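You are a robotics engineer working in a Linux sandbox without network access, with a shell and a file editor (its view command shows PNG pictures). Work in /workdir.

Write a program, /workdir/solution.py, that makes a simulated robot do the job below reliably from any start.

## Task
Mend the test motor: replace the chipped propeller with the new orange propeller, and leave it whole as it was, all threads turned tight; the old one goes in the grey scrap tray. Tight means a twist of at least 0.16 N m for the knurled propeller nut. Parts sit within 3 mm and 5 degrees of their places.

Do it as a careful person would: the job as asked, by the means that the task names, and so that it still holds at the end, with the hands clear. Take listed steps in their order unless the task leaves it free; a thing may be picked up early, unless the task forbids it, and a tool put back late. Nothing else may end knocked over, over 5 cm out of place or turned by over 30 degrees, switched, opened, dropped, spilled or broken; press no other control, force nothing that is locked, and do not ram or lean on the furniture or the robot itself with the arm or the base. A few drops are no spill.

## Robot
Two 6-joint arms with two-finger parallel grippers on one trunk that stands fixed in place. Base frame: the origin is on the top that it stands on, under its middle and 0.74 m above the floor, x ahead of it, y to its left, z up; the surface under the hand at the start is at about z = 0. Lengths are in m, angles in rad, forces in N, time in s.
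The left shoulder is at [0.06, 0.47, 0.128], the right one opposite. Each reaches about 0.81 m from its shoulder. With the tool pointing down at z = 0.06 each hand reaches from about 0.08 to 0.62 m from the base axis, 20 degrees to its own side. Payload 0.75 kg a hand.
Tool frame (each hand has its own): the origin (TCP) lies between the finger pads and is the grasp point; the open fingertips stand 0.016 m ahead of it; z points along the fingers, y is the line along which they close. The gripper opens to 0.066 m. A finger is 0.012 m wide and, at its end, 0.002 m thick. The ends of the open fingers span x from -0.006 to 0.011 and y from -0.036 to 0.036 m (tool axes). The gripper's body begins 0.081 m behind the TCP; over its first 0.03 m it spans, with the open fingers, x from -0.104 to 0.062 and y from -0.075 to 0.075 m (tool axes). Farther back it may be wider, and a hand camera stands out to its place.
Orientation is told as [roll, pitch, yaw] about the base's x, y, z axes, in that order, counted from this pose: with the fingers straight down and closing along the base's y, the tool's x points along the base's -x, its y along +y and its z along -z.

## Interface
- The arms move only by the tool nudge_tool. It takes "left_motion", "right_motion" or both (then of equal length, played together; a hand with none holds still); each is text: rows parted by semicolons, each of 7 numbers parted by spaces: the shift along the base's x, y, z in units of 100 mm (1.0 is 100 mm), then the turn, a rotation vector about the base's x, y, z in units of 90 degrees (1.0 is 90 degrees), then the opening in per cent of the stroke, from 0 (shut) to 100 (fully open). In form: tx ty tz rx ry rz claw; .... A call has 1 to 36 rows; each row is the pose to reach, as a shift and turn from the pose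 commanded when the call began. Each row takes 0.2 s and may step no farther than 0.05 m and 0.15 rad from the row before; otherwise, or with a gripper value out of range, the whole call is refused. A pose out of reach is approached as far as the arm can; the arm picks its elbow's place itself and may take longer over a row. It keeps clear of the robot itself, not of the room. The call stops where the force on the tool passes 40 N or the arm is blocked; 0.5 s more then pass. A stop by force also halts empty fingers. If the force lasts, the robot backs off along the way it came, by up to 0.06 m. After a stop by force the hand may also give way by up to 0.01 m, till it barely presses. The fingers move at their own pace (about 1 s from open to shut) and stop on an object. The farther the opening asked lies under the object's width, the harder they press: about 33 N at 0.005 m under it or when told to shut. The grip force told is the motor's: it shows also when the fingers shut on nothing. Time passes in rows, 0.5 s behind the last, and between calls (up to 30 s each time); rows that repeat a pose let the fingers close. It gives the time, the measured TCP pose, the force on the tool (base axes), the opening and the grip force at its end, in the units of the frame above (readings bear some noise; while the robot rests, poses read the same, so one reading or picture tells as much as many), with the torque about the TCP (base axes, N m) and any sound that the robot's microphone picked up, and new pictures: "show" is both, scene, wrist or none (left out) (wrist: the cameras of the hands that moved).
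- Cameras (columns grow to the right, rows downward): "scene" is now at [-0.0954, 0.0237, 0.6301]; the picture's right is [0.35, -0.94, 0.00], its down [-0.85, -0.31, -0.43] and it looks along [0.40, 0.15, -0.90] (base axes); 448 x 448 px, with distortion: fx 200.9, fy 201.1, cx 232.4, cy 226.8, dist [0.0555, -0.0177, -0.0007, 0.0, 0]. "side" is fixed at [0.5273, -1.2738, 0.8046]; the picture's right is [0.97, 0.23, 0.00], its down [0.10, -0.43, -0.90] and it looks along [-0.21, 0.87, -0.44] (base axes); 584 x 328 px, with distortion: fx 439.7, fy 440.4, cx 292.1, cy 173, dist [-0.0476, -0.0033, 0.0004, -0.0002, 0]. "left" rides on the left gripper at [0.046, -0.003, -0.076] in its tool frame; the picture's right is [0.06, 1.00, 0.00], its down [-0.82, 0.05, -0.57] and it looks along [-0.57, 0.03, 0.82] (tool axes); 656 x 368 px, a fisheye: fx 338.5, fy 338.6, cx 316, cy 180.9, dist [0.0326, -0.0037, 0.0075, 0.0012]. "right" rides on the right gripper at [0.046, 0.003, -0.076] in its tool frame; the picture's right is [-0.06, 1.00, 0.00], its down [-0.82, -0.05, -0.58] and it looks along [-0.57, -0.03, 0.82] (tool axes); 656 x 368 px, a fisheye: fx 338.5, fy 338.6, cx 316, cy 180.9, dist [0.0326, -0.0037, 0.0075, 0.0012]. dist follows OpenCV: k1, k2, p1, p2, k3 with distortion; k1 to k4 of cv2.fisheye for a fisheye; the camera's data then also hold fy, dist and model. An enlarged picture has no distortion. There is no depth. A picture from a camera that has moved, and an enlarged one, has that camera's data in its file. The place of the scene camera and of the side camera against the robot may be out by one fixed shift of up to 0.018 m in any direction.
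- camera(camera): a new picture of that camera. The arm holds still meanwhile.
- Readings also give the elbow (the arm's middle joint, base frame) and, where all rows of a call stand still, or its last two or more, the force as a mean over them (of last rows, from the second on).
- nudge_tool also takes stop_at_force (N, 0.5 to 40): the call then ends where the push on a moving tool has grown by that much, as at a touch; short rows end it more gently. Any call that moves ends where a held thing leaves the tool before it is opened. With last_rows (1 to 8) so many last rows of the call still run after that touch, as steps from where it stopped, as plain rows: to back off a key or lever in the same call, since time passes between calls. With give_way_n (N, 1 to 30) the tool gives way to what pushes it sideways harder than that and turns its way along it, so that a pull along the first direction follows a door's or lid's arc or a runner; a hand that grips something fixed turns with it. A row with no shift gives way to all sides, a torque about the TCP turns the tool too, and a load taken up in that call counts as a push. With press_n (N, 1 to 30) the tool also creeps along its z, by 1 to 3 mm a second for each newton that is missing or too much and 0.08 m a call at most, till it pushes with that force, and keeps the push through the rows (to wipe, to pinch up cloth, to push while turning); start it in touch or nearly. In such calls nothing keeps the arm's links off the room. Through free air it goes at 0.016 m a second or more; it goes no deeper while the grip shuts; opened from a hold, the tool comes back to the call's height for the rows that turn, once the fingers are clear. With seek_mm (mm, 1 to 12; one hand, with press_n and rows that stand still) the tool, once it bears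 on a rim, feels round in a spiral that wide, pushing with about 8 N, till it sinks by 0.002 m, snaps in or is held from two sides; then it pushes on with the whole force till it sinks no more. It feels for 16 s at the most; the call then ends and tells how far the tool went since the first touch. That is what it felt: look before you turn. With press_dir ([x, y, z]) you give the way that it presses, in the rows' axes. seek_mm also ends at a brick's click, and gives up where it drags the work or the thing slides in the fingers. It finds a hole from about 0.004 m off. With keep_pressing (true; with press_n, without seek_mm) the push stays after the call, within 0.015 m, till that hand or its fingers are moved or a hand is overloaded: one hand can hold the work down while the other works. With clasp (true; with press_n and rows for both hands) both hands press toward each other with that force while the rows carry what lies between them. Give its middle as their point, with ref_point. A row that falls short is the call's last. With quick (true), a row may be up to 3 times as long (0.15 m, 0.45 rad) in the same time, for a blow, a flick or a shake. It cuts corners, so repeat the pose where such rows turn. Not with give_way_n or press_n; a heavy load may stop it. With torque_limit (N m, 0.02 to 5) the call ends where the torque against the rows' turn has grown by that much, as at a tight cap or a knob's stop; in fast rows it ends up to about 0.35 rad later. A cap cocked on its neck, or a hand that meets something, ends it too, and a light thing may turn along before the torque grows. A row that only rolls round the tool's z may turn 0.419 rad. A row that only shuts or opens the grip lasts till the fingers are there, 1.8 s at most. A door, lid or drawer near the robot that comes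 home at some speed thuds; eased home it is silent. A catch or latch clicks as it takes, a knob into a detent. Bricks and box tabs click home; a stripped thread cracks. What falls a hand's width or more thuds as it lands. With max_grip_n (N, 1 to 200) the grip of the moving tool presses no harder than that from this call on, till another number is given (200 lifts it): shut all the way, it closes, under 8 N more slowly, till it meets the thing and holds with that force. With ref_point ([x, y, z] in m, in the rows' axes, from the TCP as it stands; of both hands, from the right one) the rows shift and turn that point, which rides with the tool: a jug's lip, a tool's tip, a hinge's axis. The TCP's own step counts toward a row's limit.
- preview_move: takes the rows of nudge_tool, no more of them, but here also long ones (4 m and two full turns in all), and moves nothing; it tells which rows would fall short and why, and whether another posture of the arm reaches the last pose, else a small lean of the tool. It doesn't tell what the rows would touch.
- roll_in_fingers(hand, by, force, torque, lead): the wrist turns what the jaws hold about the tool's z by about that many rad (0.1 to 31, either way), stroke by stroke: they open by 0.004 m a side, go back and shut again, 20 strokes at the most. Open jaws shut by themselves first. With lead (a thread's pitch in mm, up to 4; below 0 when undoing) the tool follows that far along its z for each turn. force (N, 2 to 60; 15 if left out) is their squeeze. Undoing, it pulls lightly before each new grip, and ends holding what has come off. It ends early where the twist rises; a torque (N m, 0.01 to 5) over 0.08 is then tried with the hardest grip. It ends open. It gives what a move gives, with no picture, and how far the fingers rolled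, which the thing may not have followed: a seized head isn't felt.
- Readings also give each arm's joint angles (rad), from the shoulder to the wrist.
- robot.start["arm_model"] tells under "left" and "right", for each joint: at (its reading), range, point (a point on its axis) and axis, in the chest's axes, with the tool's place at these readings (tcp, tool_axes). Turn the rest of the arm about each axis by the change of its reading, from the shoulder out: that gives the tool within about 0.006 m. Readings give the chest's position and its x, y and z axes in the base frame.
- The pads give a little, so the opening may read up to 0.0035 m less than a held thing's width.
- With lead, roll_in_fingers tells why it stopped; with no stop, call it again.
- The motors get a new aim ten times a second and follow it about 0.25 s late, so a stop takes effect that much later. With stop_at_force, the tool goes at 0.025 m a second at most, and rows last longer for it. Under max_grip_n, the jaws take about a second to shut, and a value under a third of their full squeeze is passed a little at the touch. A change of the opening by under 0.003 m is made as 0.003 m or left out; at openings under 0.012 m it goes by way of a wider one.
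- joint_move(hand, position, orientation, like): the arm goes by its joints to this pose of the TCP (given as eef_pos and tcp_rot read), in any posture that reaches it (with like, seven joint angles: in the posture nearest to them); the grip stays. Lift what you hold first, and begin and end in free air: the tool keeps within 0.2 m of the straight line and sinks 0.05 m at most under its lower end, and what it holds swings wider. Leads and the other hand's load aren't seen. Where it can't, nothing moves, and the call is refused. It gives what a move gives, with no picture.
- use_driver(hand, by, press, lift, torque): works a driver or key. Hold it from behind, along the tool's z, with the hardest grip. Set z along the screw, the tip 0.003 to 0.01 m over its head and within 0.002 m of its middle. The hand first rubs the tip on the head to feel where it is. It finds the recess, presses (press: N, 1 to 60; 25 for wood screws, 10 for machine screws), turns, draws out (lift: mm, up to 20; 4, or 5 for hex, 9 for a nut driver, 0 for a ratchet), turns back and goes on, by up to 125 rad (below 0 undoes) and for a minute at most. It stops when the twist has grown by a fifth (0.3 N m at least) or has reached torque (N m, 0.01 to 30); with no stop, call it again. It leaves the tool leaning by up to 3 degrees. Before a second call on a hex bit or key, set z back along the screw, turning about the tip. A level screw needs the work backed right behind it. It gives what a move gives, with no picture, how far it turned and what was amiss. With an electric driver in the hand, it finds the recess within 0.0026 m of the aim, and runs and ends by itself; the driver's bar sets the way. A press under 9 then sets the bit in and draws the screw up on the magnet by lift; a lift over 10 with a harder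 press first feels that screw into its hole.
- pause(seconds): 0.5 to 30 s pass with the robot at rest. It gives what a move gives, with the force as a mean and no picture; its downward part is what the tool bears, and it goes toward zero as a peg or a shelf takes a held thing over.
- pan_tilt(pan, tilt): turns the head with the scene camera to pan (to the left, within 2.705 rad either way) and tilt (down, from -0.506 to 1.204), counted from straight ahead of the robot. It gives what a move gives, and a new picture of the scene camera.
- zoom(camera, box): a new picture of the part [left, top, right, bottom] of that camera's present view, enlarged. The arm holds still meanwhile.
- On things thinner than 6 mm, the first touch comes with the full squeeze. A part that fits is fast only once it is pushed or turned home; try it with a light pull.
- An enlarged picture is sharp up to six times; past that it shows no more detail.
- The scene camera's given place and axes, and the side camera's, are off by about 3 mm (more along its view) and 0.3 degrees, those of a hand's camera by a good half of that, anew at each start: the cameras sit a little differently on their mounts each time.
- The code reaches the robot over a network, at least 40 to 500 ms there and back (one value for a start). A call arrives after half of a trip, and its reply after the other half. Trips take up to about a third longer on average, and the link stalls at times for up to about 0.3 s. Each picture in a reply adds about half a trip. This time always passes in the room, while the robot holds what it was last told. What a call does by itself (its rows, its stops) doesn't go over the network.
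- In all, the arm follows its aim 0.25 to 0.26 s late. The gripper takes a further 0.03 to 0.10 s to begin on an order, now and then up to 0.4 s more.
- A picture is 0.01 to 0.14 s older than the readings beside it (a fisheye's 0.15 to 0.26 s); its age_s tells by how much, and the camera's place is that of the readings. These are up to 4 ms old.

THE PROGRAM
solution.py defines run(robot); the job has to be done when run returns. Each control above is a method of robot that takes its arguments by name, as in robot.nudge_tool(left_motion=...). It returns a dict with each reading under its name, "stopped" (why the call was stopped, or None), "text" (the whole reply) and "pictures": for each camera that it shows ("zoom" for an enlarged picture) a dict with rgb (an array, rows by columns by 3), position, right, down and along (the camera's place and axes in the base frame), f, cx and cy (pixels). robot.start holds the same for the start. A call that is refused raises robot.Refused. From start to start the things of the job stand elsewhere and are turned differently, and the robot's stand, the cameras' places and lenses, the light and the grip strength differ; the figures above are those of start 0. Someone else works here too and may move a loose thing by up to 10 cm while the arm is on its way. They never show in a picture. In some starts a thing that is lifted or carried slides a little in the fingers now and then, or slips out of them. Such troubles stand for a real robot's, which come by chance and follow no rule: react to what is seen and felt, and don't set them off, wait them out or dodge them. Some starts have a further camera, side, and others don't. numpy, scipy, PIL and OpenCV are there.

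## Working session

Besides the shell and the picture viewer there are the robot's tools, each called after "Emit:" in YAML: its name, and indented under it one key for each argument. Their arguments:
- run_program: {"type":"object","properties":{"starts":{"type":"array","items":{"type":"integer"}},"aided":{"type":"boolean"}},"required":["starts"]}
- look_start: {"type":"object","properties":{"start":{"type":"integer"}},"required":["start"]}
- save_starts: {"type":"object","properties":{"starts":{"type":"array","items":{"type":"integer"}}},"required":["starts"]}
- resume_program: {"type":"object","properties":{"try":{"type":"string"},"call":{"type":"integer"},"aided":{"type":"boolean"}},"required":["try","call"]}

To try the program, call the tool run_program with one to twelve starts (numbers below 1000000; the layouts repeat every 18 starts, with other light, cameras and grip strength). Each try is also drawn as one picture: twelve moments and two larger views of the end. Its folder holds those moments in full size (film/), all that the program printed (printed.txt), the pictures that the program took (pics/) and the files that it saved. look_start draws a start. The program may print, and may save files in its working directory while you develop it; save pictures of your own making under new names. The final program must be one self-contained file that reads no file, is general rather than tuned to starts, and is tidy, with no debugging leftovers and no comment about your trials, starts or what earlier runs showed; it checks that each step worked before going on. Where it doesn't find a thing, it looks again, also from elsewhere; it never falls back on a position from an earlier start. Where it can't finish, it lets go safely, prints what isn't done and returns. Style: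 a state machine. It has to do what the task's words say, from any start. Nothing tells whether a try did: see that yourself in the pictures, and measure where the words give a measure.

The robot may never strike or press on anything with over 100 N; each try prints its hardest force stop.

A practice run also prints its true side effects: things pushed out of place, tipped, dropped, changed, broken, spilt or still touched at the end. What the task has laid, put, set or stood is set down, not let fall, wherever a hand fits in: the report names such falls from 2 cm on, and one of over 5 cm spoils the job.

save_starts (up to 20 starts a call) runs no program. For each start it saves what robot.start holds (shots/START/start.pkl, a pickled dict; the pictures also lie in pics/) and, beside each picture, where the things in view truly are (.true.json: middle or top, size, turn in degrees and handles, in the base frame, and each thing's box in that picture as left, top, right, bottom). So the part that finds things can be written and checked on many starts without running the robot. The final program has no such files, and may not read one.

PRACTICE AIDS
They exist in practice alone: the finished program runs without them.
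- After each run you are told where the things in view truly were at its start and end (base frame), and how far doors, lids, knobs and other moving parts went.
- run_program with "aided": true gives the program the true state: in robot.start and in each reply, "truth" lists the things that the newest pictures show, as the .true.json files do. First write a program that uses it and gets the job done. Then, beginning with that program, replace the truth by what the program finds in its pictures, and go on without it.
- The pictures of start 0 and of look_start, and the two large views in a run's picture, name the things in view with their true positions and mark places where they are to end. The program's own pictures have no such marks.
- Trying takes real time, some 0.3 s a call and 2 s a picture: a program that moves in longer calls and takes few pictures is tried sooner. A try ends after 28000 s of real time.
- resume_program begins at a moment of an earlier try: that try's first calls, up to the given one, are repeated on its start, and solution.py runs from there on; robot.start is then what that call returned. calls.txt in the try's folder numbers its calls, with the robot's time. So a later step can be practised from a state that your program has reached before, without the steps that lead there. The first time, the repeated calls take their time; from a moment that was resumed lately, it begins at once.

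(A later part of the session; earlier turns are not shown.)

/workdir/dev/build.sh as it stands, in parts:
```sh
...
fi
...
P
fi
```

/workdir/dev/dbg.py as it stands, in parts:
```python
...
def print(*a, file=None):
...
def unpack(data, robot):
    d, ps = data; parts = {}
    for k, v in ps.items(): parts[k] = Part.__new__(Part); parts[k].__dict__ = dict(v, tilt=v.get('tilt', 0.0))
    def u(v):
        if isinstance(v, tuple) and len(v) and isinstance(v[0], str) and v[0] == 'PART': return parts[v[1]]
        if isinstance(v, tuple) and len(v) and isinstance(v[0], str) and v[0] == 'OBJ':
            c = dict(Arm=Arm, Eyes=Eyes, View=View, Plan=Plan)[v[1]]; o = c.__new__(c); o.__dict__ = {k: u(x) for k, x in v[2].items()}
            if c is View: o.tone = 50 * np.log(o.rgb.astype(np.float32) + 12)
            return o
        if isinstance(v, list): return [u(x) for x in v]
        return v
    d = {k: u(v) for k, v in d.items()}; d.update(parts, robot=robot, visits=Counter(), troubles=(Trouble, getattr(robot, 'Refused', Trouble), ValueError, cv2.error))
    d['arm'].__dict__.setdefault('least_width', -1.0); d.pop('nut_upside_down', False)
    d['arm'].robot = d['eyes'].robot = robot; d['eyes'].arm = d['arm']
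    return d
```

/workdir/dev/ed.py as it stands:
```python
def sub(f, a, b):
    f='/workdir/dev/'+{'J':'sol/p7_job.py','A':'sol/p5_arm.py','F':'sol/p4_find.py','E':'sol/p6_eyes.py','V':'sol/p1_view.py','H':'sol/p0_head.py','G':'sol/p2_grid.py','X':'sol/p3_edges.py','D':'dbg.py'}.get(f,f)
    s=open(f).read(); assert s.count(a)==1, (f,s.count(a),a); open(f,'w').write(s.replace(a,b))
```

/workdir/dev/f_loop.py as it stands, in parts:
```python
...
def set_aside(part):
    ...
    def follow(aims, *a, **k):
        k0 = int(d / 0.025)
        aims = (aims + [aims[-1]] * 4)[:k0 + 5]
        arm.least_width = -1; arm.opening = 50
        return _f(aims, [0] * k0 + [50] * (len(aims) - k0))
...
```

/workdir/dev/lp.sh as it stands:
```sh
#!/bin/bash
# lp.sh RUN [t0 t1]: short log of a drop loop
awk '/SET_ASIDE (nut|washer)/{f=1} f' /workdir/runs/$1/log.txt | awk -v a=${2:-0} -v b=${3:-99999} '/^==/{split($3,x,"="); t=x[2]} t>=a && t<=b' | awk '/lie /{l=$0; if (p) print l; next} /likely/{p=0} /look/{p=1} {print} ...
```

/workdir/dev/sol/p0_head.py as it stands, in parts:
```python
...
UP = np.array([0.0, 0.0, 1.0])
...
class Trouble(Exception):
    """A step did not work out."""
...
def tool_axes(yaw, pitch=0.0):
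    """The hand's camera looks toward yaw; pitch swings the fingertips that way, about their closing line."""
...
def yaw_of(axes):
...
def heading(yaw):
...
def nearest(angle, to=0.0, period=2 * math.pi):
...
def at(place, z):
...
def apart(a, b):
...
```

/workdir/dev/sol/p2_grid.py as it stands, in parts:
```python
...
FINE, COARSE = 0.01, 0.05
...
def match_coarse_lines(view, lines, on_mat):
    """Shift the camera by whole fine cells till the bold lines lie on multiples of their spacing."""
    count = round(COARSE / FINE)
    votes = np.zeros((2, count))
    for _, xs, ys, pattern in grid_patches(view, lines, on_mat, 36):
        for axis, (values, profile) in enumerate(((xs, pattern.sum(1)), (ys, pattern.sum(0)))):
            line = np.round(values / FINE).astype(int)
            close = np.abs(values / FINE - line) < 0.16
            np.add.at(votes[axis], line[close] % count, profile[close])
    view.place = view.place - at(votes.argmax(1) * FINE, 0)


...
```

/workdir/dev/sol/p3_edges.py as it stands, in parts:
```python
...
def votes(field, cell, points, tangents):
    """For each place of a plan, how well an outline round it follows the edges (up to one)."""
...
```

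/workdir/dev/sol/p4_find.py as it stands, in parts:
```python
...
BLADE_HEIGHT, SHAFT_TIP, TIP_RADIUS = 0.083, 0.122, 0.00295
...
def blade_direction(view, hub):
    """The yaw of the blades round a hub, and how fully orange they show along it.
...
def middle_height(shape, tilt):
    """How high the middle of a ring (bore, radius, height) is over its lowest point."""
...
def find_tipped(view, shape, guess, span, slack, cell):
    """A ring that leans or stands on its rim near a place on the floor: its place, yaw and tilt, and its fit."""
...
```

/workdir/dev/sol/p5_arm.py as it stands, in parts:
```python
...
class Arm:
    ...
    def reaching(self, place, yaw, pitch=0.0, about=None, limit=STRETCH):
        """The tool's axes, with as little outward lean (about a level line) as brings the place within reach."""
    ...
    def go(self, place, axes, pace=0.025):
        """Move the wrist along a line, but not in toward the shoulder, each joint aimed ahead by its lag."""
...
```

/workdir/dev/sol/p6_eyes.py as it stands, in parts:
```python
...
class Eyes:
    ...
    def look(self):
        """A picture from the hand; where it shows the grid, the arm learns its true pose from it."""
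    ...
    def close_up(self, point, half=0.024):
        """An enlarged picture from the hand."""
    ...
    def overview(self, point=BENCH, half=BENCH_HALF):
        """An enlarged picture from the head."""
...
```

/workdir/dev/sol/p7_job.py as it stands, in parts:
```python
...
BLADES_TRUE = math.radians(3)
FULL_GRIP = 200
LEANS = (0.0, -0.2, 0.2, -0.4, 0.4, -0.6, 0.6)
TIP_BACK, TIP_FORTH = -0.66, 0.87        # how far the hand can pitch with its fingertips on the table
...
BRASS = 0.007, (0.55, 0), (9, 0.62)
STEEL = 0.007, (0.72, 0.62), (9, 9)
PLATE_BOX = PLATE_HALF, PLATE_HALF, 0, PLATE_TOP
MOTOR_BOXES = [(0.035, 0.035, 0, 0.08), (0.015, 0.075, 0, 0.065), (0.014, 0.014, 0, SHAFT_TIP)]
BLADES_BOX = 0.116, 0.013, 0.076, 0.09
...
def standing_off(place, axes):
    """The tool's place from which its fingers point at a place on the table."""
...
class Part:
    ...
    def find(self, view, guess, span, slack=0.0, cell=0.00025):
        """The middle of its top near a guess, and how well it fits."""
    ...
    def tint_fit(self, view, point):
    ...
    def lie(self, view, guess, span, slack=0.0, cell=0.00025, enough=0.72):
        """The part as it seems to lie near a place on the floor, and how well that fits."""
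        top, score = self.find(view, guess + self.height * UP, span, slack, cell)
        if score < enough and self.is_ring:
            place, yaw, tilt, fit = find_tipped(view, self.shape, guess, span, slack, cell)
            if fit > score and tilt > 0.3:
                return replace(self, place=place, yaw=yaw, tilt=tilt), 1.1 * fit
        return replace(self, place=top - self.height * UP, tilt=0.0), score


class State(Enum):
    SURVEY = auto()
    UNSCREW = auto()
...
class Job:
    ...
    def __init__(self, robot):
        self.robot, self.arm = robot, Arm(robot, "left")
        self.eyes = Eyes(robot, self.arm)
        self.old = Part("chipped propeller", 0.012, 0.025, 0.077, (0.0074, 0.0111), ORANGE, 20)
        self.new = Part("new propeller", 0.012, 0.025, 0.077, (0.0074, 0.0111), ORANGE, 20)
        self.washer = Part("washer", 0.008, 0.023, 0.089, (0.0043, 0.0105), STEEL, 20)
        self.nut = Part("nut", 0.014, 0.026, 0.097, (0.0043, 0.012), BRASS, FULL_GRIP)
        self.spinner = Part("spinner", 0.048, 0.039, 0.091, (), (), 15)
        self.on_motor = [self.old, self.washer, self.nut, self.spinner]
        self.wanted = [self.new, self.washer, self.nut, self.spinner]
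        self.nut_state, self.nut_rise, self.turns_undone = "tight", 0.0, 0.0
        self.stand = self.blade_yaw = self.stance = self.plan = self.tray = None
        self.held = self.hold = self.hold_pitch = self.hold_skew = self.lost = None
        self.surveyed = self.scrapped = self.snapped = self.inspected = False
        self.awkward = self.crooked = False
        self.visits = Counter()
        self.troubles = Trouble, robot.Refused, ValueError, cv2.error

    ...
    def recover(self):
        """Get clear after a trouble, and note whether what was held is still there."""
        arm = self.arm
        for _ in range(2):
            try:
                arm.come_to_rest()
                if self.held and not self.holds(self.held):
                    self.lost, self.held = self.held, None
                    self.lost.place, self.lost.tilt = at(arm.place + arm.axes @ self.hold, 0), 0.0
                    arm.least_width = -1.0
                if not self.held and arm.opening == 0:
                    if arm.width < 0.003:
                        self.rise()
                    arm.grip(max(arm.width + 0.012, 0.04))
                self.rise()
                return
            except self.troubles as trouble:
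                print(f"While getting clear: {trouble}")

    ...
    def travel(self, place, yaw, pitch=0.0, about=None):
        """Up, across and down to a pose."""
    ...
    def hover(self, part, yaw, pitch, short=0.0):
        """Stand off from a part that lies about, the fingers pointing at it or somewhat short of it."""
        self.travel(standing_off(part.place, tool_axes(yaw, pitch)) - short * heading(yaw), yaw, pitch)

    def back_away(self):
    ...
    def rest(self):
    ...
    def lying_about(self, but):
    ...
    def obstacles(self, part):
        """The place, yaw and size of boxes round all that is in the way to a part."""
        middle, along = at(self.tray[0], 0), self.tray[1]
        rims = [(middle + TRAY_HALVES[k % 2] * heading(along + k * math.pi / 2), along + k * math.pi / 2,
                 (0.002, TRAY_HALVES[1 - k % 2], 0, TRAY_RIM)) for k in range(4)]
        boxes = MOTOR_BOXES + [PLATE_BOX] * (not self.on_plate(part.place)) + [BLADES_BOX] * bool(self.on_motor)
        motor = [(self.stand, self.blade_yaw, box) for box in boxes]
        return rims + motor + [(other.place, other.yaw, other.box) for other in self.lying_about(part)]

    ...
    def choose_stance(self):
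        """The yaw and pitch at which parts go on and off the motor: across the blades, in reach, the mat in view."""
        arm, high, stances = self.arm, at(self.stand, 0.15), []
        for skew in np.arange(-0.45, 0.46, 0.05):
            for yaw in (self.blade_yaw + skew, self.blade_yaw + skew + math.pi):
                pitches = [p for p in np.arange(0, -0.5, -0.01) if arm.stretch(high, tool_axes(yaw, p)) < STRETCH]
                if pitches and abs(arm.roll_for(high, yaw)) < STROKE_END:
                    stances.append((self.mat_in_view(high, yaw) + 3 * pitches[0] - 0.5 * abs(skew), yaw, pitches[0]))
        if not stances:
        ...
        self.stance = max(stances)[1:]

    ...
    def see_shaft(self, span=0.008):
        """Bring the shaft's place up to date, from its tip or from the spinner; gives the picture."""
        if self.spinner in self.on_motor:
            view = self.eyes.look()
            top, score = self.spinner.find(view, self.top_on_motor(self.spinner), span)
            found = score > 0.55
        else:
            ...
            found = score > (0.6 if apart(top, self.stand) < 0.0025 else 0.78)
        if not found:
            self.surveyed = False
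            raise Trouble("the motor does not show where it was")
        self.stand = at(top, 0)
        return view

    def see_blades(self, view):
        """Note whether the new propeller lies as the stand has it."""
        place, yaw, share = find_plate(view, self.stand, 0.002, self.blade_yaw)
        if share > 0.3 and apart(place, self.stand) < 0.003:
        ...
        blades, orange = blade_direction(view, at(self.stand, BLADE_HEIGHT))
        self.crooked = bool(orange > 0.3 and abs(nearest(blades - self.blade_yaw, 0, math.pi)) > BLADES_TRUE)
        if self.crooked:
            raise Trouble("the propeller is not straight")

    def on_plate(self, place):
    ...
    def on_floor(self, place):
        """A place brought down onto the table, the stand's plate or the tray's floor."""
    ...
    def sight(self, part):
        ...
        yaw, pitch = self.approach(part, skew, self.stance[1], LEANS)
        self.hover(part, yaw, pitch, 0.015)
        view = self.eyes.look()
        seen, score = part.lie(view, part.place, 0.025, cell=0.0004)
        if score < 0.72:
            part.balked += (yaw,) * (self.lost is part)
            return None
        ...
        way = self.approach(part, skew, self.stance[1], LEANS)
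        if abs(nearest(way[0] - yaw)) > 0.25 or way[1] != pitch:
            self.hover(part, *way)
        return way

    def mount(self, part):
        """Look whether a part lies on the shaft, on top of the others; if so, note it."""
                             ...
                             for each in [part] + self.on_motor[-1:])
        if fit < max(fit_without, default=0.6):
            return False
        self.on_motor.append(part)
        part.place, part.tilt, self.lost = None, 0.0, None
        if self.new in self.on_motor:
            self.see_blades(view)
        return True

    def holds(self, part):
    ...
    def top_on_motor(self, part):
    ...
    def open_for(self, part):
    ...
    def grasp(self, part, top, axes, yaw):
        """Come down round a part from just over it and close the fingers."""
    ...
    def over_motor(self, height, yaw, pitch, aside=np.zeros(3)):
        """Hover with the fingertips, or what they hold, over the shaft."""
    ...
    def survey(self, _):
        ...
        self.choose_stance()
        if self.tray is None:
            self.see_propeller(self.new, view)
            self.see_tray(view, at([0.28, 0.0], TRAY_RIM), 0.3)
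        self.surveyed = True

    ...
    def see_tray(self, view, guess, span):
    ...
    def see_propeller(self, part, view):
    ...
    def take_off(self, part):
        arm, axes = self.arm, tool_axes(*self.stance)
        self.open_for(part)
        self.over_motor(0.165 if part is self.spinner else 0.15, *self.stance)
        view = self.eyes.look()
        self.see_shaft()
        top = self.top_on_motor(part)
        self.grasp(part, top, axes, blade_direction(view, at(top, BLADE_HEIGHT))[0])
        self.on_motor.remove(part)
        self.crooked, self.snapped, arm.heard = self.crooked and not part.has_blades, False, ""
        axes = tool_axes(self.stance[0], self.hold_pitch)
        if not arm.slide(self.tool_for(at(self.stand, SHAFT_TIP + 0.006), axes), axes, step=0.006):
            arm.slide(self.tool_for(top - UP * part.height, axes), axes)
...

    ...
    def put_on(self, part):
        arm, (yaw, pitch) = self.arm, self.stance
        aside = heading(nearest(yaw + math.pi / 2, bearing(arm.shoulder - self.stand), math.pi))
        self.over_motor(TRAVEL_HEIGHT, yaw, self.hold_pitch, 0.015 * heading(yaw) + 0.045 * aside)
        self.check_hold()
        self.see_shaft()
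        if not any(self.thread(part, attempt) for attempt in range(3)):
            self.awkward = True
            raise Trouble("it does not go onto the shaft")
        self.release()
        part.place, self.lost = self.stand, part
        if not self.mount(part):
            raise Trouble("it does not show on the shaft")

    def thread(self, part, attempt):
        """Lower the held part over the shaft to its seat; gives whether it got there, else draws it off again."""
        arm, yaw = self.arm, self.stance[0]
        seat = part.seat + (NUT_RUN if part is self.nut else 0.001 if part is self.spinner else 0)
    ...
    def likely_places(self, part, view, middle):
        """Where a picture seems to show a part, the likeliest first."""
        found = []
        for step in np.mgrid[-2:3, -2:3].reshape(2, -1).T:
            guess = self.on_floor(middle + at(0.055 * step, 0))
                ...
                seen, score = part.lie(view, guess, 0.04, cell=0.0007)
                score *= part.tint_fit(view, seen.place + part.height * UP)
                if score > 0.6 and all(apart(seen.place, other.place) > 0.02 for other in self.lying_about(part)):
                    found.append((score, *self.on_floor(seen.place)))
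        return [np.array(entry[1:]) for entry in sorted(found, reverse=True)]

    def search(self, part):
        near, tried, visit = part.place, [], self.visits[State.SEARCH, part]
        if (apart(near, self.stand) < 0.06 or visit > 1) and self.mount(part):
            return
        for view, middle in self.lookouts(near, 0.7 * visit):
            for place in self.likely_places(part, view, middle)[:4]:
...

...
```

```bash
cd /workdir/dev; cat > e23.py <<'E'
from ed import sub
sub('G', '''    view.place = view.place - at(votes.argmax(1) * FINE, 0)
''', '''    votes[:, 0] += 0.25 * np.abs(votes[:, 0])
    view.place = view.place - at(votes.argmax(1) * FINE, 0)
''')
sub('G', '''Shift the camera by whole fine cells till the bold lines lie on multiples of their spacing."""''',
 '''Shift the camera by whole fine cells till the bold lines lie on multiples of their spacing; in doubt by none."""''')
sub('J', 'STEEL = 0.007, (0.72, 0.62), (9, 9)', 'STEEL = 0.007, (0.72, 0.62), (1.15, 9)')
sub('J', '''        top, score = self.find(view, guess + self.height * UP, span, slack, cell)
        if score < enough and self.is_ring:
            place, yaw, tilt, fit = find_tipped(view, self.shape, guess, span, slack, cell)
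            if fit > score and tilt > 0.3:
                return replace(self, place=place, yaw=yaw, tilt=tilt), 1.1 * fit
        return replace(self, place=top - self.height * UP, tilt=0.0), score
''', '''        top, score = self.find(view, guess + self.height * UP, span, slack, cell)
        seen = replace(self, place=top - self.height * UP, tilt=0.0)
        if score < enough and self.is_ring:
            place, yaw, tilt, fit = find_tipped(view, self.shape, guess, span, slack, cell)
            fit *= self.tint_fit(view, place + middle_height(self.shape, tilt) * UP)
            if fit > score and tilt > 0.3:
                seen, score = replace(self, place=place, yaw=yaw, tilt=tilt), 1.1 * fit
        is_hub = self.is_ring and blade_direction(view, seen.place + self.height / 2 * UP)[1] > 0.7
        return seen, 0.0 if is_hub else score
''')
sub('J', '''        self.awkward = self.crooked = False
''', '''        self.awkward = self.crooked = self.dropped = self.tip_missed = False
''')
sub('J', '''                    self.lost, self.held = self.held, None
''', '''                    self.lost, self.held, self.dropped = self.held, None, True
''')
sub('J', '''        boxes = MOTOR_BOXES + [PLATE_BOX] * (not self.on_plate(part.place)) + [BLADES_BOX] * bool(self.on_motor)
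        motor = [(self.stand, self.blade_yaw, box) for box in boxes]
''', '''        motor = [(self.stand, self.blade_yaw, box) for box in MOTOR_BOXES + [PLATE_BOX] * (not self.on_plate(part.place))]
        motor += [(self.stand, propeller.yaw, BLADES_BOX) for propeller in self.on_motor[:1]]
''')
sub('J', '''        """Bring the shaft's place up to date, from its tip or from the spinner; gives the picture."""
''', '''        """Bring the shaft's place up to date, from its tip or from the spinner; gives the picture.

        If that fails, the stand is sought anew; if it fails again, something hides the tip and the stand's place holds.
        """
''')
sub('J', '''        if not found:
            self.surveyed = False
            raise Trouble("the motor does not show where it was")
        self.stand = at(top, 0)
        return view

    def see_blades(self, view):
        """Note whether the new propeller lies as the stand has it."""
''', '''        if found:
            self.stand, self.tip_missed = at(top, 0), False
        elif not self.tip_missed:
            self.surveyed, self.tip_missed = False, True
            raise Trouble("the motor does not show where it was")
        return view

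    def see_blades(self, view):
        """Note how the propeller on the motor is turned, and whether a new one lies as the stand has it."""
''')
sub('J', '''        self.crooked = bool(orange > 0.3 and abs(nearest(blades - self.blade_yaw, 0, math.pi)) > BLADES_TRUE)
''', '''        self.on_motor[0].yaw = blades = blades if orange > 0.3 else self.blade_yaw
        self.crooked = self.new in self.on_motor and abs(nearest(blades - self.blade_yaw, 0, math.pi)) > BLADES_TRUE
''')
sub('J', '''        self.hover(part, yaw, pitch, 0.015)
        view = self.eyes.look()
        seen, score = part.lie(view, part.place, 0.025, cell=0.0004)
        if score < 0.72:
''', '''        self.hover(part, yaw, pitch, 0.03)
        view = self.eyes.look()
        seen, score = part.lie(view, part.place, 0.025, cell=0.0004)
        if part.is_ring and 0.5 < score < 0.8:
            seen, score = part.lie(self.eyes.close_up(seen.place + part.height * UP, 0.035), seen.place, 0.008)
        if score < 0.72:
''')
sub('J', '''        if abs(nearest(way[0] - yaw)) > 0.25 or way[1] != pitch:
            self.hover(part, *way)
        return way
''', '''        self.hover(part, *way)
        return way
''')
sub('J', '''        self.travel(standing_off(part.place, tool_axes(yaw, pitch)) - short * heading(yaw), yaw, pitch)
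''', '''        arm, place = self.arm, standing_off(part.place, tool_axes(yaw, pitch)) - short * heading(yaw)
        if apart(arm.place, place) < 0.06 and abs(nearest(yaw_of(arm.axes) - yaw)) < 0.25 and arm.place[2] > 0.13:
            return arm.go(place, arm.reaching(place, yaw, pitch))
        self.travel(place, yaw, pitch)
''')
sub('J', '''        if self.tray is None:
            self.see_propeller(self.new, view)
''', '''        if self.tray is None:
            self.old.yaw = self.blade_yaw
            self.see_propeller(self.new, view)
''')
sub('J', '''        arm, axes = self.arm, tool_axes(*self.stance)
        self.open_for(part)
        self.over_motor(0.165 if part is self.spinner else 0.15, *self.stance)
        view = self.eyes.look()
        self.see_shaft()
        top = self.top_on_motor(part)
        self.grasp(part, top, axes, blade_direction(view, at(top, BLADE_HEIGHT))[0])
        self.on_motor.remove(part)
        self.crooked, self.snapped, arm.heard = self.crooked and not part.has_blades, False, ""
        axes = tool_axes(self.stance[0], self.hold_pitch)
''', '''        arm, (yaw, pitch) = self.arm, self.stance
        self.open_for(part)
        self.over_motor(0.165 if part is self.spinner else 0.15, yaw, pitch)
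        blades, _ = blade_direction(self.eyes.look(), at(self.stand, BLADE_HEIGHT))
        skew = nearest(yaw - blades, 0, math.pi)
        if part.has_blades and abs(skew) > MOST_SKEW + 0.1:
            yaw += math.copysign(MOST_SKEW, skew) - skew
            self.over_motor(0.15, yaw, pitch)
            self.eyes.look()
        self.see_shaft()
        top = self.top_on_motor(part)
        self.grasp(part, top, tool_axes(yaw, pitch), blades)
        self.on_motor.remove(part)
        self.crooked, self.snapped, arm.heard = self.crooked and not part.has_blades, False, ""
        axes = tool_axes(yaw, self.hold_pitch)
''')
sub('J', '''        for skew in np.arange(-0.45, 0.46, 0.05):''', '''        for skew in np.linspace(-MOST_SKEW, MOST_SKEW, 19):''')
sub('J', '''FULL_GRIP = 200
''', '''MOST_SKEW = 0.45                         # of the fingers against square to the blades
FULL_GRIP = 200
''')
sub('J', '''        if fit < max(fit_without, default=0.6):
            return False
        self.on_motor.append(part)
        part.place, part.tilt, self.lost = None, 0.0, None
        if self.new in self.on_motor:
            self.see_blades(view)
        return True
''', '''        mounted = fit >= max(fit_without, default=0.6)
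        if mounted:
            self.on_motor.append(part)
            part.place, part.tilt, self.lost = None, 0.0, None
        if self.on_motor:
            self.see_blades(view)
        return mounted
''')
sub('J', '''                if score > 0.6 and all(apart(seen.place, other.place) > 0.02 for other in self.lying_about(part)):
''', '''                if score > 0.6 and all(apart(seen.place, twin.place) > 0.02 for twin in twins):
''')
sub('J', '''        found = []
        for step in np.mgrid''', '''        found, twins = [], [other for other in self.lying_about(part) if other.tint == part.tint]
        for step in np.mgrid''')
sub('J', '''                score *= part.tint_fit(view, seen.place + part.height * UP)
''', '''                score *= 1.0 if seen.tilt else part.tint_fit(view, seen.place + part.height * UP)
''')
sub('J', '''        if (apart(near, self.stand) < 0.06 or visit > 1) and self.mount(part):
            return
''', '''        dropped, self.dropped = self.dropped, False
        if dropped or visit > 1 or apart(near, self.stand) < 0.06:
            if self.mount(part):
                return
            self.take_stock(part)
''')
sub('J', '''    def search(self, part):
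''', '''    def take_stock(self, but):
        """Bring up to date where the things are that a falling part may have knocked."""
        self.rest()
        self.see_tray(self.eyes.overview(self.tray[0], 0.26), self.tray[0], 0.12)
        for part in self.lying_about(but):
            view = self.eyes.overview(part.place, 0.15)
            seen, score = part.lie(view, part.place, 0.04, cell=0.0007)
            if score > 0.7:
                part.place = self.on_floor(seen.place)
                part.yaw = blade_direction(view, part.place + part.height / 2 * UP)[0]

    def search(self, part):
''')
E
python3 e23.py; awk 'length>120{print FILENAME": "FNR}' sol/*.py
```

```text
sol/p7_job.py: 288
```

```bash
cd /workdir/dev; cat > e24.py <<'E'
from ed import sub
sub('J', '''        motor = [(self.stand, self.blade_yaw, box) for box in MOTOR_BOXES + [PLATE_BOX] * (not self.on_plate(part.place))]
''', '''        boxes = MOTOR_BOXES + [PLATE_BOX] * (not self.on_plate(part.place))
        motor = [(self.stand, self.blade_yaw, box) for box in boxes]
''')
sub('J', '''        if self.crooked:
            raise Trouble("the propeller is not straight")
''', '''        if self.crooked:
            print("The new propeller is not straight, so it has to come off again.")
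''')
sub('J', '''        self.inspected = True
''', '''        self.inspected = not self.crooked
''')
sub('J', '''        if dropped or visit > 1 or apart(near, self.stand) < 0.06:
            if self.mount(part):
                return
            self.take_stock(part)
''', '''        if (dropped or visit > 1 or apart(near, self.stand) < 0.06) and self.mount(part):
            return
        if dropped:
            self.take_stock(part)
''')
sub('J', '''                part.yaw = blade_direction(view, part.place + part.height / 2 * UP)[0]
''', '''                part.yaw = blade_direction(view, part.place + part.height / 2 * UP)[0] if part.has_blades else seen.yaw
''')
E
python3 e24.py; awk 'length>120{print FILENAME": "FNR}' sol/*.py
sed -i 's/k0 = int(d \/ 0.025)/k0 = min(int(d \/ 0.025), len(aims) - 1)/' f_loop.py
sed -i "s/d\['arm'\].__dict__.setdefault('least_width', -1.0);/d.setdefault('dropped', False); d.setdefault('tip_missed', False); d['arm'].__dict__.setdefault('least_width', -1.0);/" dbg.py
FAULT=f_loop.py ./build.sh dev
```

```text
(no output)
```

Emit:
run_program:
  starts: [2,5,6,7,8,9]
  aided: true

```text
start 2: the program ran to its end; ended at 869 s after 510 calls; force stops 0; side effects: none; picture: runs/058_start2/film.png
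truly, at the start (base frame, m): motor test stand middle [0.376, 0.106, 0.061], turned -44.0 degrees; orange propeller middle [0.288, 0.234, 0.006], turned 177.0 degrees; white spinner cone middle [0.376, 0.106, 0.115], turned -44.0 degrees; chipped propeller middle [0.369, 0.113, 0.083], turned -44.0 degrees; scrap top [0.215, -0.078, 0.004], turned -105.0 degrees; grey scrap tray middle [0.215, -0.078, 0.011], turned -105.0 degrees; yellow supply lead middle [0.266, -0.201, 0.003]; yellow plug middle [0.305, -0.24, 0.006], turned -90.0 degrees; leaflet middle [0.593, 0.125, 0.133], turned -91.0 degrees; white plug middle [0.324, -0.293, 0.006], turned -90.0 degrees; white lead middle [0.229, -0.345, 0.002]; white plug middle [0.324, -0.397, 0.006], turned -90.0 degrees
truly, at the end (base frame, m): motor test stand middle [0.376, 0.106, 0.061], turned -44.0 degrees; orange propeller middle [0.288, 0.234, 0.006], turned 177.0 degrees; thick washer middle [0.376, 0.106, 0.093], turned -49.0 degrees; knurled propeller nut middle [0.285, 0.318, 0.007], turned -168.0 degrees; white spinner cone middle [0.23, 0.037, 0.024], turned -161.0 degrees; chipped propeller middle [0.37, 0.113, 0.083], turned -50.0 degrees; scrap top [0.313, 0.374, 0.004], turned 87.0 degrees; red plug middle [0.328, -0.443, 0.006], turned -90.0 degrees; white plug middle [0.324, -0.397, 0.006], turned -90.0 degrees; white lead middle [0.229, -0.345, 0.002]; grey scrap tray middle [0.313, 0.374, 0.011], turned 87.0 degrees; white plug middle [0.324, -0.293, 0.006], turned -90.0 degrees; purple hard-case pack middle [0.422, -0.575, 0.028], turned -90.0 degrees; yellow plug middle [0.305, -0.24, 0.006], turned -90.0 degrees; yellow supply lead middle [0.266, -0.201, 0.003]
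SET_ASIDE (nut): DROPPED
PICK_UP (nut): the fingers met something
TURN_OVER (nut): the fingers met something
PICK_UP (nut): the fingers met something
TURN_OVER (nut): the fingers met something
PICK_UP (nut): the fingers met something
TURN_OVER (nut): the fingers met something
PICK_UP (nut): the fingers met something
TURN_OVER (nut): the fingers met something
PICK_UP (nut): the fingers met something
Not done: the new propeller is not on the motor; the nut is not on the motor; the spinner is not on the motor; the chipped propeller is not in the tray; the nut is not tight; the spinner has not snapped home.

start 5: the program ran to its end; ended at 250 s after 176 calls; force stops 0; side effects: ms nut is still touched; picture: runs/058_start5/film.png
truly, at the start (base frame, m): motor test stand middle [0.388, 0.048, 0.061], turned -82.0 degrees; orange propeller middle [0.255, 0.214, 0.006], turned 178.0 degrees; white spinner cone middle [0.388, 0.048, 0.115], turned -82.0 degrees; chipped propeller middle [0.386, 0.058, 0.083], turned -82.0 degrees; scrap top [0.194, -0.119, 0.004], turned -84.0 degrees; grey scrap tray middle [0.194, -0.119, 0.011], turned -84.0 degrees; yellow supply lead middle [0.266, -0.25, 0.003]; yellow plug middle [0.305, -0.29, 0.006], turned -90.0 degrees; leaflet middle [0.597, 0.072, 0.133], turned -92.0 degrees; white plug middle [0.325, -0.343, 0.006], turned -90.0 degrees; white lead middle [0.229, -0.395, 0.002]
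truly, at the end (base frame, m): motor test stand middle [0.387, 0.049, 0.061], turned -82.0 degrees; orange propeller middle [0.255, 0.214, 0.006], turned 178.0 degrees; thick washer middle [0.387, 0.049, 0.093], turned -82.0 degrees; knurled propeller nut middle [0.388, 0.045, 0.177], turned 36.0 degrees; white spinner cone middle [0.239, 0.111, 0.024], turned -126.0 degrees; chipped propeller middle [0.386, 0.058, 0.083], turned -82.0 degrees; scrap top [0.194, -0.119, 0.004], turned -84.0 degrees; leaflet middle [0.597, 0.072, 0.133], turned -92.0 degrees; white plug middle [0.325, -0.447, 0.006], turned -90.0 degrees; white lead middle [0.229, -0.395, 0.002]; red plug middle [0.328, -0.493, 0.006], turned -90.0 degrees; white plug middle [0.325, -0.343, 0.006], turned -90.0 degrees; yellow plug middle [0.305, -0.29, 0.006], turned -90.0 degrees; grey scrap tray middle [0.194, -0.119, 0.011], turned -84.0 degrees; yellow supply lead middle [0.266, -0.25, 0.003]; purple hard-case pack middle [0.422, -0.625, 0.028], turned -90.0 degrees
SET_ASIDE (nut): DROPPED
SET_ASIDE (nut): DROPPED
SET_ASIDE (nut): DROPPED
SET_ASIDE (nut): DROPPED
SET_ASIDE (nut): DROPPED
SET_ASIDE (nut): DROPPED

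start 6: the program ran to its end; ended at 1594 s after 968 calls; force stops 0; side effects: ms nut is still touched; ms nut was dropped, not set down; picture: runs/058_start6/film.png
truly, at the start (base frame, m): motor test stand middle [0.289, 0.057, 0.061], turned -107.0 degrees; orange propeller middle [0.254, 0.212, 0.006], turned 178.0 degrees; white spinner cone middle [0.289, 0.057, 0.115], turned -107.0 degrees; chipped propeller middle [0.292, 0.067, 0.083], turned -107.0 degrees; scrap top [0.272, -0.092, 0.004], turned -94.0 degrees; grey scrap tray middle [0.272, -0.092, 0.011], turned -94.0 degrees; yellow supply lead middle [0.316, -0.25, 0.003]; yellow plug middle [0.355, -0.29, 0.006], turned -90.0 degrees; white plug middle [0.375, -0.343, 0.006], turned -90.0 degrees; leaflet middle [0.629, 0.175, 0.133], turned -85.0 degrees; white lead middle [0.279, -0.395, 0.002]; white plug middle [0.375, -0.447, 0.006], turned -90.0 degrees
truly, at the end (base frame, m): motor test stand middle [0.289, 0.058, 0.061], turned -107.0 degrees; orange propeller middle [0.254, 0.212, 0.006], turned 178.0 degrees; thick washer middle [0.289, 0.058, 0.093], turned -73.0 degrees; knurled propeller nut middle [0.372, 0.214, 0.174], turned 1.0 degrees; white spinner cone middle [0.444, 0.147, 0.024], turned -68.0 degrees; chipped propeller middle [0.285, 0.067, 0.083], turned -66.0 degrees; scrap top [0.272, -0.092, 0.004], turned -94.0 degrees; leaflet middle [0.629, 0.175, 0.133], turned -85.0 degrees; white lead middle [0.279, -0.395, 0.002]; white plug middle [0.375, -0.447, 0.006], turned -90.0 degrees; red plug middle [0.378, -0.493, 0.006], turned -90.0 degrees; white plug middle [0.375, -0.343, 0.006], turned -90.0 degrees; yellow plug middle [0.355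, -0.29, 0.006], turned -90.0 degrees; yellow supply lead middle [0.316, -0.25, 0.003]; grey scrap tray middle [0.272, -0.092, 0.011], turned -94.0 degrees; purple hard-case pack middle [0.472, -0.625, 0.028], turned -90.0 degrees
SET_ASIDE (nut): DROPPED
SET_ASIDE (nut): DROPPED
While looking for the nut: the hand cannot get at that place
SEARCH (nut): it cannot be found
While looking for the nut: the hand cannot get at that place
SEARCH (nut): it cannot be found
SET_ASIDE (nut): DROPPED
PICK_UP (nut): it is not where it was
SET_ASIDE (nut): DROPPED
SET_ASIDE (nut): DROPPED
SET_ASIDE (nut): DROPPED

start 7: the program ran to its end; ended at 372 s after 251 calls; force stops 0; side effects: ms nut is still touched; picture: runs/058_start7/film.png
truly, at the start (base frame, m): motor test stand middle [0.315, 0.146, 0.061], turned -25.0 degrees; orange propeller middle [0.296, 0.281, 0.006], turned -6.0 degrees; white spinner cone middle [0.315, 0.146, 0.115], turned -25.0 degrees; chipped propeller middle [0.306, 0.151, 0.083], turned -25.0 degrees; scrap top [0.201, -0.063, 0.004], turned -83.0 degrees; purple hard-case pack middle [0.422, -0.575, 0.028], turned -90.0 degrees; red plug middle [0.328, -0.443, 0.006], turned -90.0 degrees; white plug middle [0.324, -0.397, 0.006], turned -90.0 degrees; white plug middle [0.324, -0.293, 0.006], turned -90.0 degrees; white lead middle [0.229, -0.345, 0.002]; yellow plug middle [0.305, -0.24, 0.006], turned -90.0 degrees; yellow supply lead middle [0.266, -0.201, 0.003]
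truly, at the end (base frame, m): motor test stand middle [0.315, 0.146, 0.061], turned -25.0 degrees; orange propeller middle [0.296, 0.281, 0.006], turned -6.0 degrees; thick washer middle [0.315, 0.146, 0.093], turned -14.0 degrees; knurled propeller nut middle [0.324, 0.143, 0.172], turned -34.0 degrees; white spinner cone middle [0.347, 0.358, 0.024], turned 79.0 degrees; chipped propeller middle [0.306, 0.151, 0.083], turned -26.0 degrees; scrap top [0.201, -0.063, 0.004], turned -83.0 degrees; purple hard-case pack middle [0.422, -0.575, 0.028], turned -90.0 degrees; red plug middle [0.328, -0.443, 0.006], turned -90.0 degrees; white plug middle [0.324, -0.397, 0.006], turned -90.0 degrees; leaflet middle [0.561, 0.04, 0.133], turned -88.0 degrees; white plug middle [0.324, -0.293, 0.006], turned -90.0 degrees; white lead middle [0.229, -0.345, 0.002]; grey scrap tray middle [0.201, -0.063, 0.011], turned -83.0 degrees; yellow plug middle [0.305, -0.24, 0.006], turned -90.0 degrees; yellow supply lead middle [0.266, -0.201, 0.003]
SET_ASIDE (nut): DROPPED
SET_ASIDE (nut): DROPPED
SET_ASIDE (nut): DROPPED
SET_ASIDE (nut): DROPPED
SET_ASIDE (nut): DROPPED
SET_ASIDE (nut): DROPPED

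start 8: the program ran to its end; ended at 873 s after 435 calls; force stops 0; side effects: none; picture: runs/058_start8/film.png
truly, at the start (base frame, m): motor test stand middle [0.369, 0.073, 0.061], turned -64.0 degrees; orange propeller middle [0.24, 0.244, 0.006], turned -21.0 degrees; white spinner cone middle [0.369, 0.073, 0.115], turned -64.0 degrees; chipped propeller middle [0.365, 0.082, 0.083], turned -64.0 degrees; scrap top [0.245, -0.111, 0.004], turned -83.0 degrees; grey scrap tray middle [0.245, -0.111, 0.011], turned -83.0 degrees; yellow supply lead middle [0.316, -0.251, 0.003]; yellow plug middle [0.355, -0.29, 0.006], turned -90.0 degrees; white plug middle [0.374, -0.343, 0.006], turned -90.0 degrees; leaflet middle [0.632, 0.106, 0.133], turned -88.0 degrees; white lead middle [0.279, -0.395, 0.002]; white plug middle [0.374, -0.447, 0.006], turned -90.0 degrees
truly, at the end (base frame, m): motor test stand middle [0.369, 0.073, 0.061], turned -64.0 degrees; orange propeller middle [0.24, 0.244, 0.006], turned -21.0 degrees; thick washer middle [0.369, 0.073, 0.093], turned -50.0 degrees; knurled propeller nut middle [0.227, 0.569, 0.013], turned -117.0 degrees; white spinner cone middle [0.47, 0.199, 0.024], turned -62.0 degrees; chipped propeller middle [0.363, 0.081, 0.083], turned -49.0 degrees; scrap top [0.245, -0.111, 0.004], turned -83.0 degrees; white lead middle [0.279, -0.395, 0.002]; grey scrap tray middle [0.245, -0.111, 0.011], turned -83.0 degrees; white plug middle [0.374, -0.447, 0.006], turned -90.0 degrees; red plug middle [0.378, -0.493, 0.006], turned -90.0 degrees; white plug middle [0.374, -0.343, 0.006], turned -90.0 degrees; yellow plug middle [0.355, -0.29, 0.006], turned -90.0 degrees; leaflet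 middle [0.632, 0.106, 0.133], turned -88.0 degrees; yellow supply lead middle [0.316, -0.251, 0.003]; purple hard-case pack middle [0.472, -0.625, 0.028], turned -90.0 degrees
SET_ASIDE (nut): DROPPED
SET_ASIDE (nut): DROPPED
PICK_UP (nut): it is not where it was
While looking for the nut: the hand cannot get at that place
SEARCH (nut): it cannot be found
While looking for the nut: the hand cannot get at that place

start 9: the program ran to its end; ended at 904 s after 517 calls; force stops 0; side effects: ms nut was dropped, not set down; picture: runs/058_start9/film.png
truly, at the start (base frame, m): motor test stand middle [0.444, 0.046, 0.061], turned -98.0 degrees; orange propeller middle [0.198, 0.113, 0.006], turned 167.0 degrees; white spinner cone middle [0.444, 0.046, 0.115], turned -98.0 degrees; chipped propeller middle [0.446, 0.056, 0.083], turned -98.0 degrees; scrap top [0.294, -0.122, 0.004], turned -88.0 degrees; grey scrap tray middle [0.294, -0.122, 0.011], turned -88.0 degrees; yellow supply lead middle [0.316, -0.251, 0.003]; yellow plug middle [0.355, -0.29, 0.006], turned -90.0 degrees; white plug middle [0.374, -0.343, 0.006], turned -90.0 degrees; leaflet middle [0.653, 0.069, 0.133], turned -90.0 degrees; white lead middle [0.279, -0.395, 0.002]
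truly, at the end (base frame, m): motor test stand middle [0.444, 0.046, 0.061], turned -98.0 degrees; orange propeller middle [0.198, 0.113, 0.006], turned 167.0 degrees; thick washer middle [0.444, 0.046, 0.093], turned -101.0 degrees; knurled propeller nut middle [0.549, -0.116, 0.013], turned 96.0 degrees; white spinner cone middle [0.419, 0.205, 0.024], turned -48.0 degrees; chipped propeller middle [0.446, 0.056, 0.083], turned -101.0 degrees; scrap top [0.294, -0.122, 0.004], turned -88.0 degrees; leaflet middle [0.653, 0.069, 0.133], turned -90.0 degrees; white lead middle [0.279, -0.395, 0.002]; grey scrap tray middle [0.294, -0.122, 0.011], turned -88.0 degrees; white plug middle [0.374, -0.447, 0.006], turned -90.0 degrees; red plug middle [0.378, -0.493, 0.006], turned -90.0 degrees; white plug middle [0.374, -0.343, 0.006], turned -90.0 degrees; yellow plug middle [0.355, -0.29, 0.006], turned -90.0 degrees; yellow supply lead middle [0.316, -0.251, 0.003]; purple hard-case pack middle [0.472, -0.625, 0.028], turned -90.0 degrees
SET_ASIDE (nut): DROPPED
SET_ASIDE (nut): DROPPED
SET_ASIDE (nut): DROPPED
While looking for the nut: the hand cannot get at that place
SEARCH (nut): it cannot be found
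While looking for the nut: the hand cannot get at that place
SEARCH (nut): it cannot be found
While looking for the nut: the hand cannot get at that place
```

```bash
cd /workdir/dev; ./lp.sh 058_start2 0 99999 'tray|tipspot' | head -70; for s in 5 7; do echo; ./lp.sh 058_start$s | head -14; done
```

```text
== 6 t=251.8 SET_ASIDE nut [knurlnut [376. 105. 137.] 16 0]
!! SET_ASIDE (nut): DROPPED
== 7 t=266.1 SEARCH nut [knurlnut [271. -35. 13.] -105 90]
 trayshare 0.75
 tray [233.1 -82.1 22. ] 164.9
 likely [([290.1, -40.8, 0. ]), ([288. , -40.5, 0. ])]
 approach [290.1 -40.8 0. ] [348.8 0. ]
 approach [288.9 -39.9 0. ] [345.8 0. ]
 AFTER_SEARCH 1 342.2 (342.2, ([271., -35., 13.]), -105, 90) stand [392. 101. 0.]
== 8 t=342.2 PICK_UP nut [knurlnut [271. -35. 13.] -105 90]
 approach [288.9 -39.9 0. ] [345.8 0. ]
 approach [288.8 -39.7 0. ] [345.9 0. ]
== 9 t=371.3 LAY_FLAT nut [knurlnut [271. -38. 169.] -94 94]
 tipspot [298. 314. 0.] 225
== 10 t=407.1 PICK_UP nut [knurlnut [287. 320. 14.] -157 133]
 approach [298. 314. 0.] [357. 0.]
 approach [310.1 321. 0. ] [289.5 0. ]
!! PICK_UP (nut): the fingers met something
== 11 t=439.9 PICK_UP nut [knurlnut [295. 324. 7.] -150 180]
 approach [310.1 321. 0. ] [379.5 0. ]
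 approach [311.8 319.1 0. ] [379.5 0. ]
== 12 t=478.1 TURN_OVER nut [knurlnut [291. 322. 169.] -147 179]
 tipspot [298. 314. 0.] 225
 approach [298. 314. 0.] [357. 0.2]
!! TURN_OVER (nut): the fingers met something
== 13 t=527.2 PICK_UP nut [knurlnut [284. 318. 7.] -168 180]
 approach [297.9 314.3 0. ] [312. 0.]
 approach [300.8 313.8 0. ] [312. 0.]
!! PICK_UP (nut): the fingers met something
== 14 t=551.2 PICK_UP nut [knurlnut [284. 318. 7.] -168 180]
 approach [300.8 313.8 0. ] [357. 0.]
 approach [300.8 313.8 0. ] [357. 0.]
== 15 t=587.4 TURN_OVER nut [knurlnut [281. 319. 168.] -169 179]
 tipspot [298. 314. 0.] 225
 approach [298. 314. 0.] [357. -0.]
!! TURN_OVER (nut): the fingers met something
== 16 t=631.1 PICK_UP nut [knurlnut [282. 314. 7.] -167 180]
 approach [297.5 314.3 0. ] [312. 0.]
 approach [298.6 309.7 0. ] [312. 0.]
!! PICK_UP (nut): the fingers met something
== 17 t=656.0 PICK_UP nut [knurlnut [282. 314. 7.] -167 180]
 approach [298.6 309.7 0. ] [357. 0.]
 approach [298.9 309.1 0. ] [357. 0.]
== 18 t=687.2 TURN_OVER nut [knurlnut [282. 313. 169.] -170 179]
 tipspot [298. 314. 0.] 225
 approach [298. 314. 0.] [357. 0.1]
!! TURN_OVER (nut): the fingers met something
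== 19 t=736.9 PICK_UP nut [knurlnut [284. 318. 7.] -168 180]
 approach [298.6 313.6 0. ] [312. 0.]
 approach [300.9 313.5 0. ] [312. 0.]
!! PICK_UP (nut): the fingers met something
== 20 t=763.0 PICK_UP nut [knurlnut [284. 318. 7.] -168 180]
 approach [300.9 313.5 0. ] [357. 0.]
 approach [301. 313.5 0. ] [357. 0.]
== 21 t=792.2 TURN_OVER nut [knurlnut [282. 314. 170.] -170 179]
 tipspot [298. 314. 0.] 225
 approach [298. 314. 0.] [357. 0.4]
!! TURN_OVER (nut): the fingers met something
== 22 t=840.9 PICK_UP nut [knurlnut [285. 318. 7.] -168 180]
 approach [298.6 313.9 0. ] [312. 0.]
 approach [301.4 313.3 0. ] [312. 0.]
!! PICK_UP (nut): the fingers met something
== 23 t=866.0 PICK_UP nut [knurlnut [285. 318. 7.] -168 180]
!! Not done: the new propeller is not on the motor; the nut is not on the motor; the spinner is not on the motor; the chipped propeller is not in the tray; the nut is not

== 6 t=209.5 SET_ASIDE nut [knurlnut [387. 48. 137.] 36 0]
!! SET_ASIDE (nut): DROPPED
== 7 t=217.3 SET_ASIDE nut [knurlnut [388. 43. 171.] 37 1]
!! SET_ASIDE (nut): DROPPED
== 8 t=223.8 SET_ASIDE nut [knurlnut [386. 46. 171.] 36 1]
!! SET_ASIDE (nut): DROPPED
== 9 t=230.7 SET_ASIDE nut [knurlnut [388. 44. 173.] 36 1]
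!! SET_ASIDE (nut): DROPPED
== 10 t=237.2 SET_ASIDE nut [knurlnut [387. 44. 174.] 36 1]
!! SET_ASIDE (nut): DROPPED
== 11 t=243.9 SET_ASIDE nut [knurlnut [388. 46. 170.] 36 1]
!! SET_ASIDE (nut): DROPPED
== 12 t=250.4 SET_ASIDE nut [knurlnut [388. 45. 177.] 36 2]

== 6 t=175.9 SET_ASIDE nut [knurlnut [314. 144. 135.] 64 0]
!! SET_ASIDE (nut): DROPPED
== 7 t=188.2 SEARCH nut [knurlnut [387. 159. 19.] -134 0]
 likely [([404. , 154.3, 12. ])]
 approach [404. 154.3 12. ] [213.8 22.9]
 approach [405. 154.3 12. ] [225. 11.5]
 AFTER_SEARCH 1 275.1 (275.1, ([387., 159., 19.]), -134, 0) stand [331. 141. 0.]
== 8 t=275.1 PICK_UP nut [knurlnut [387. 159. 19.] -134 0]
 approach [405. 154.3 12. ] [225. 11.5]
 approach [404.8 154.1 12. ] [213.8 22.9]
== 9 t=292.4 SET_ASIDE nut [knurlnut [425. 179. 168.] -131 1]
 approach [442. 341. 0.] [348.8 23. ]
== 10 t=313.6 PICK_UP nut [knurlnut [424. 345. 7.] 2 0]
 approach [441.2 341.3 0. ] [191.2 0. ]
```

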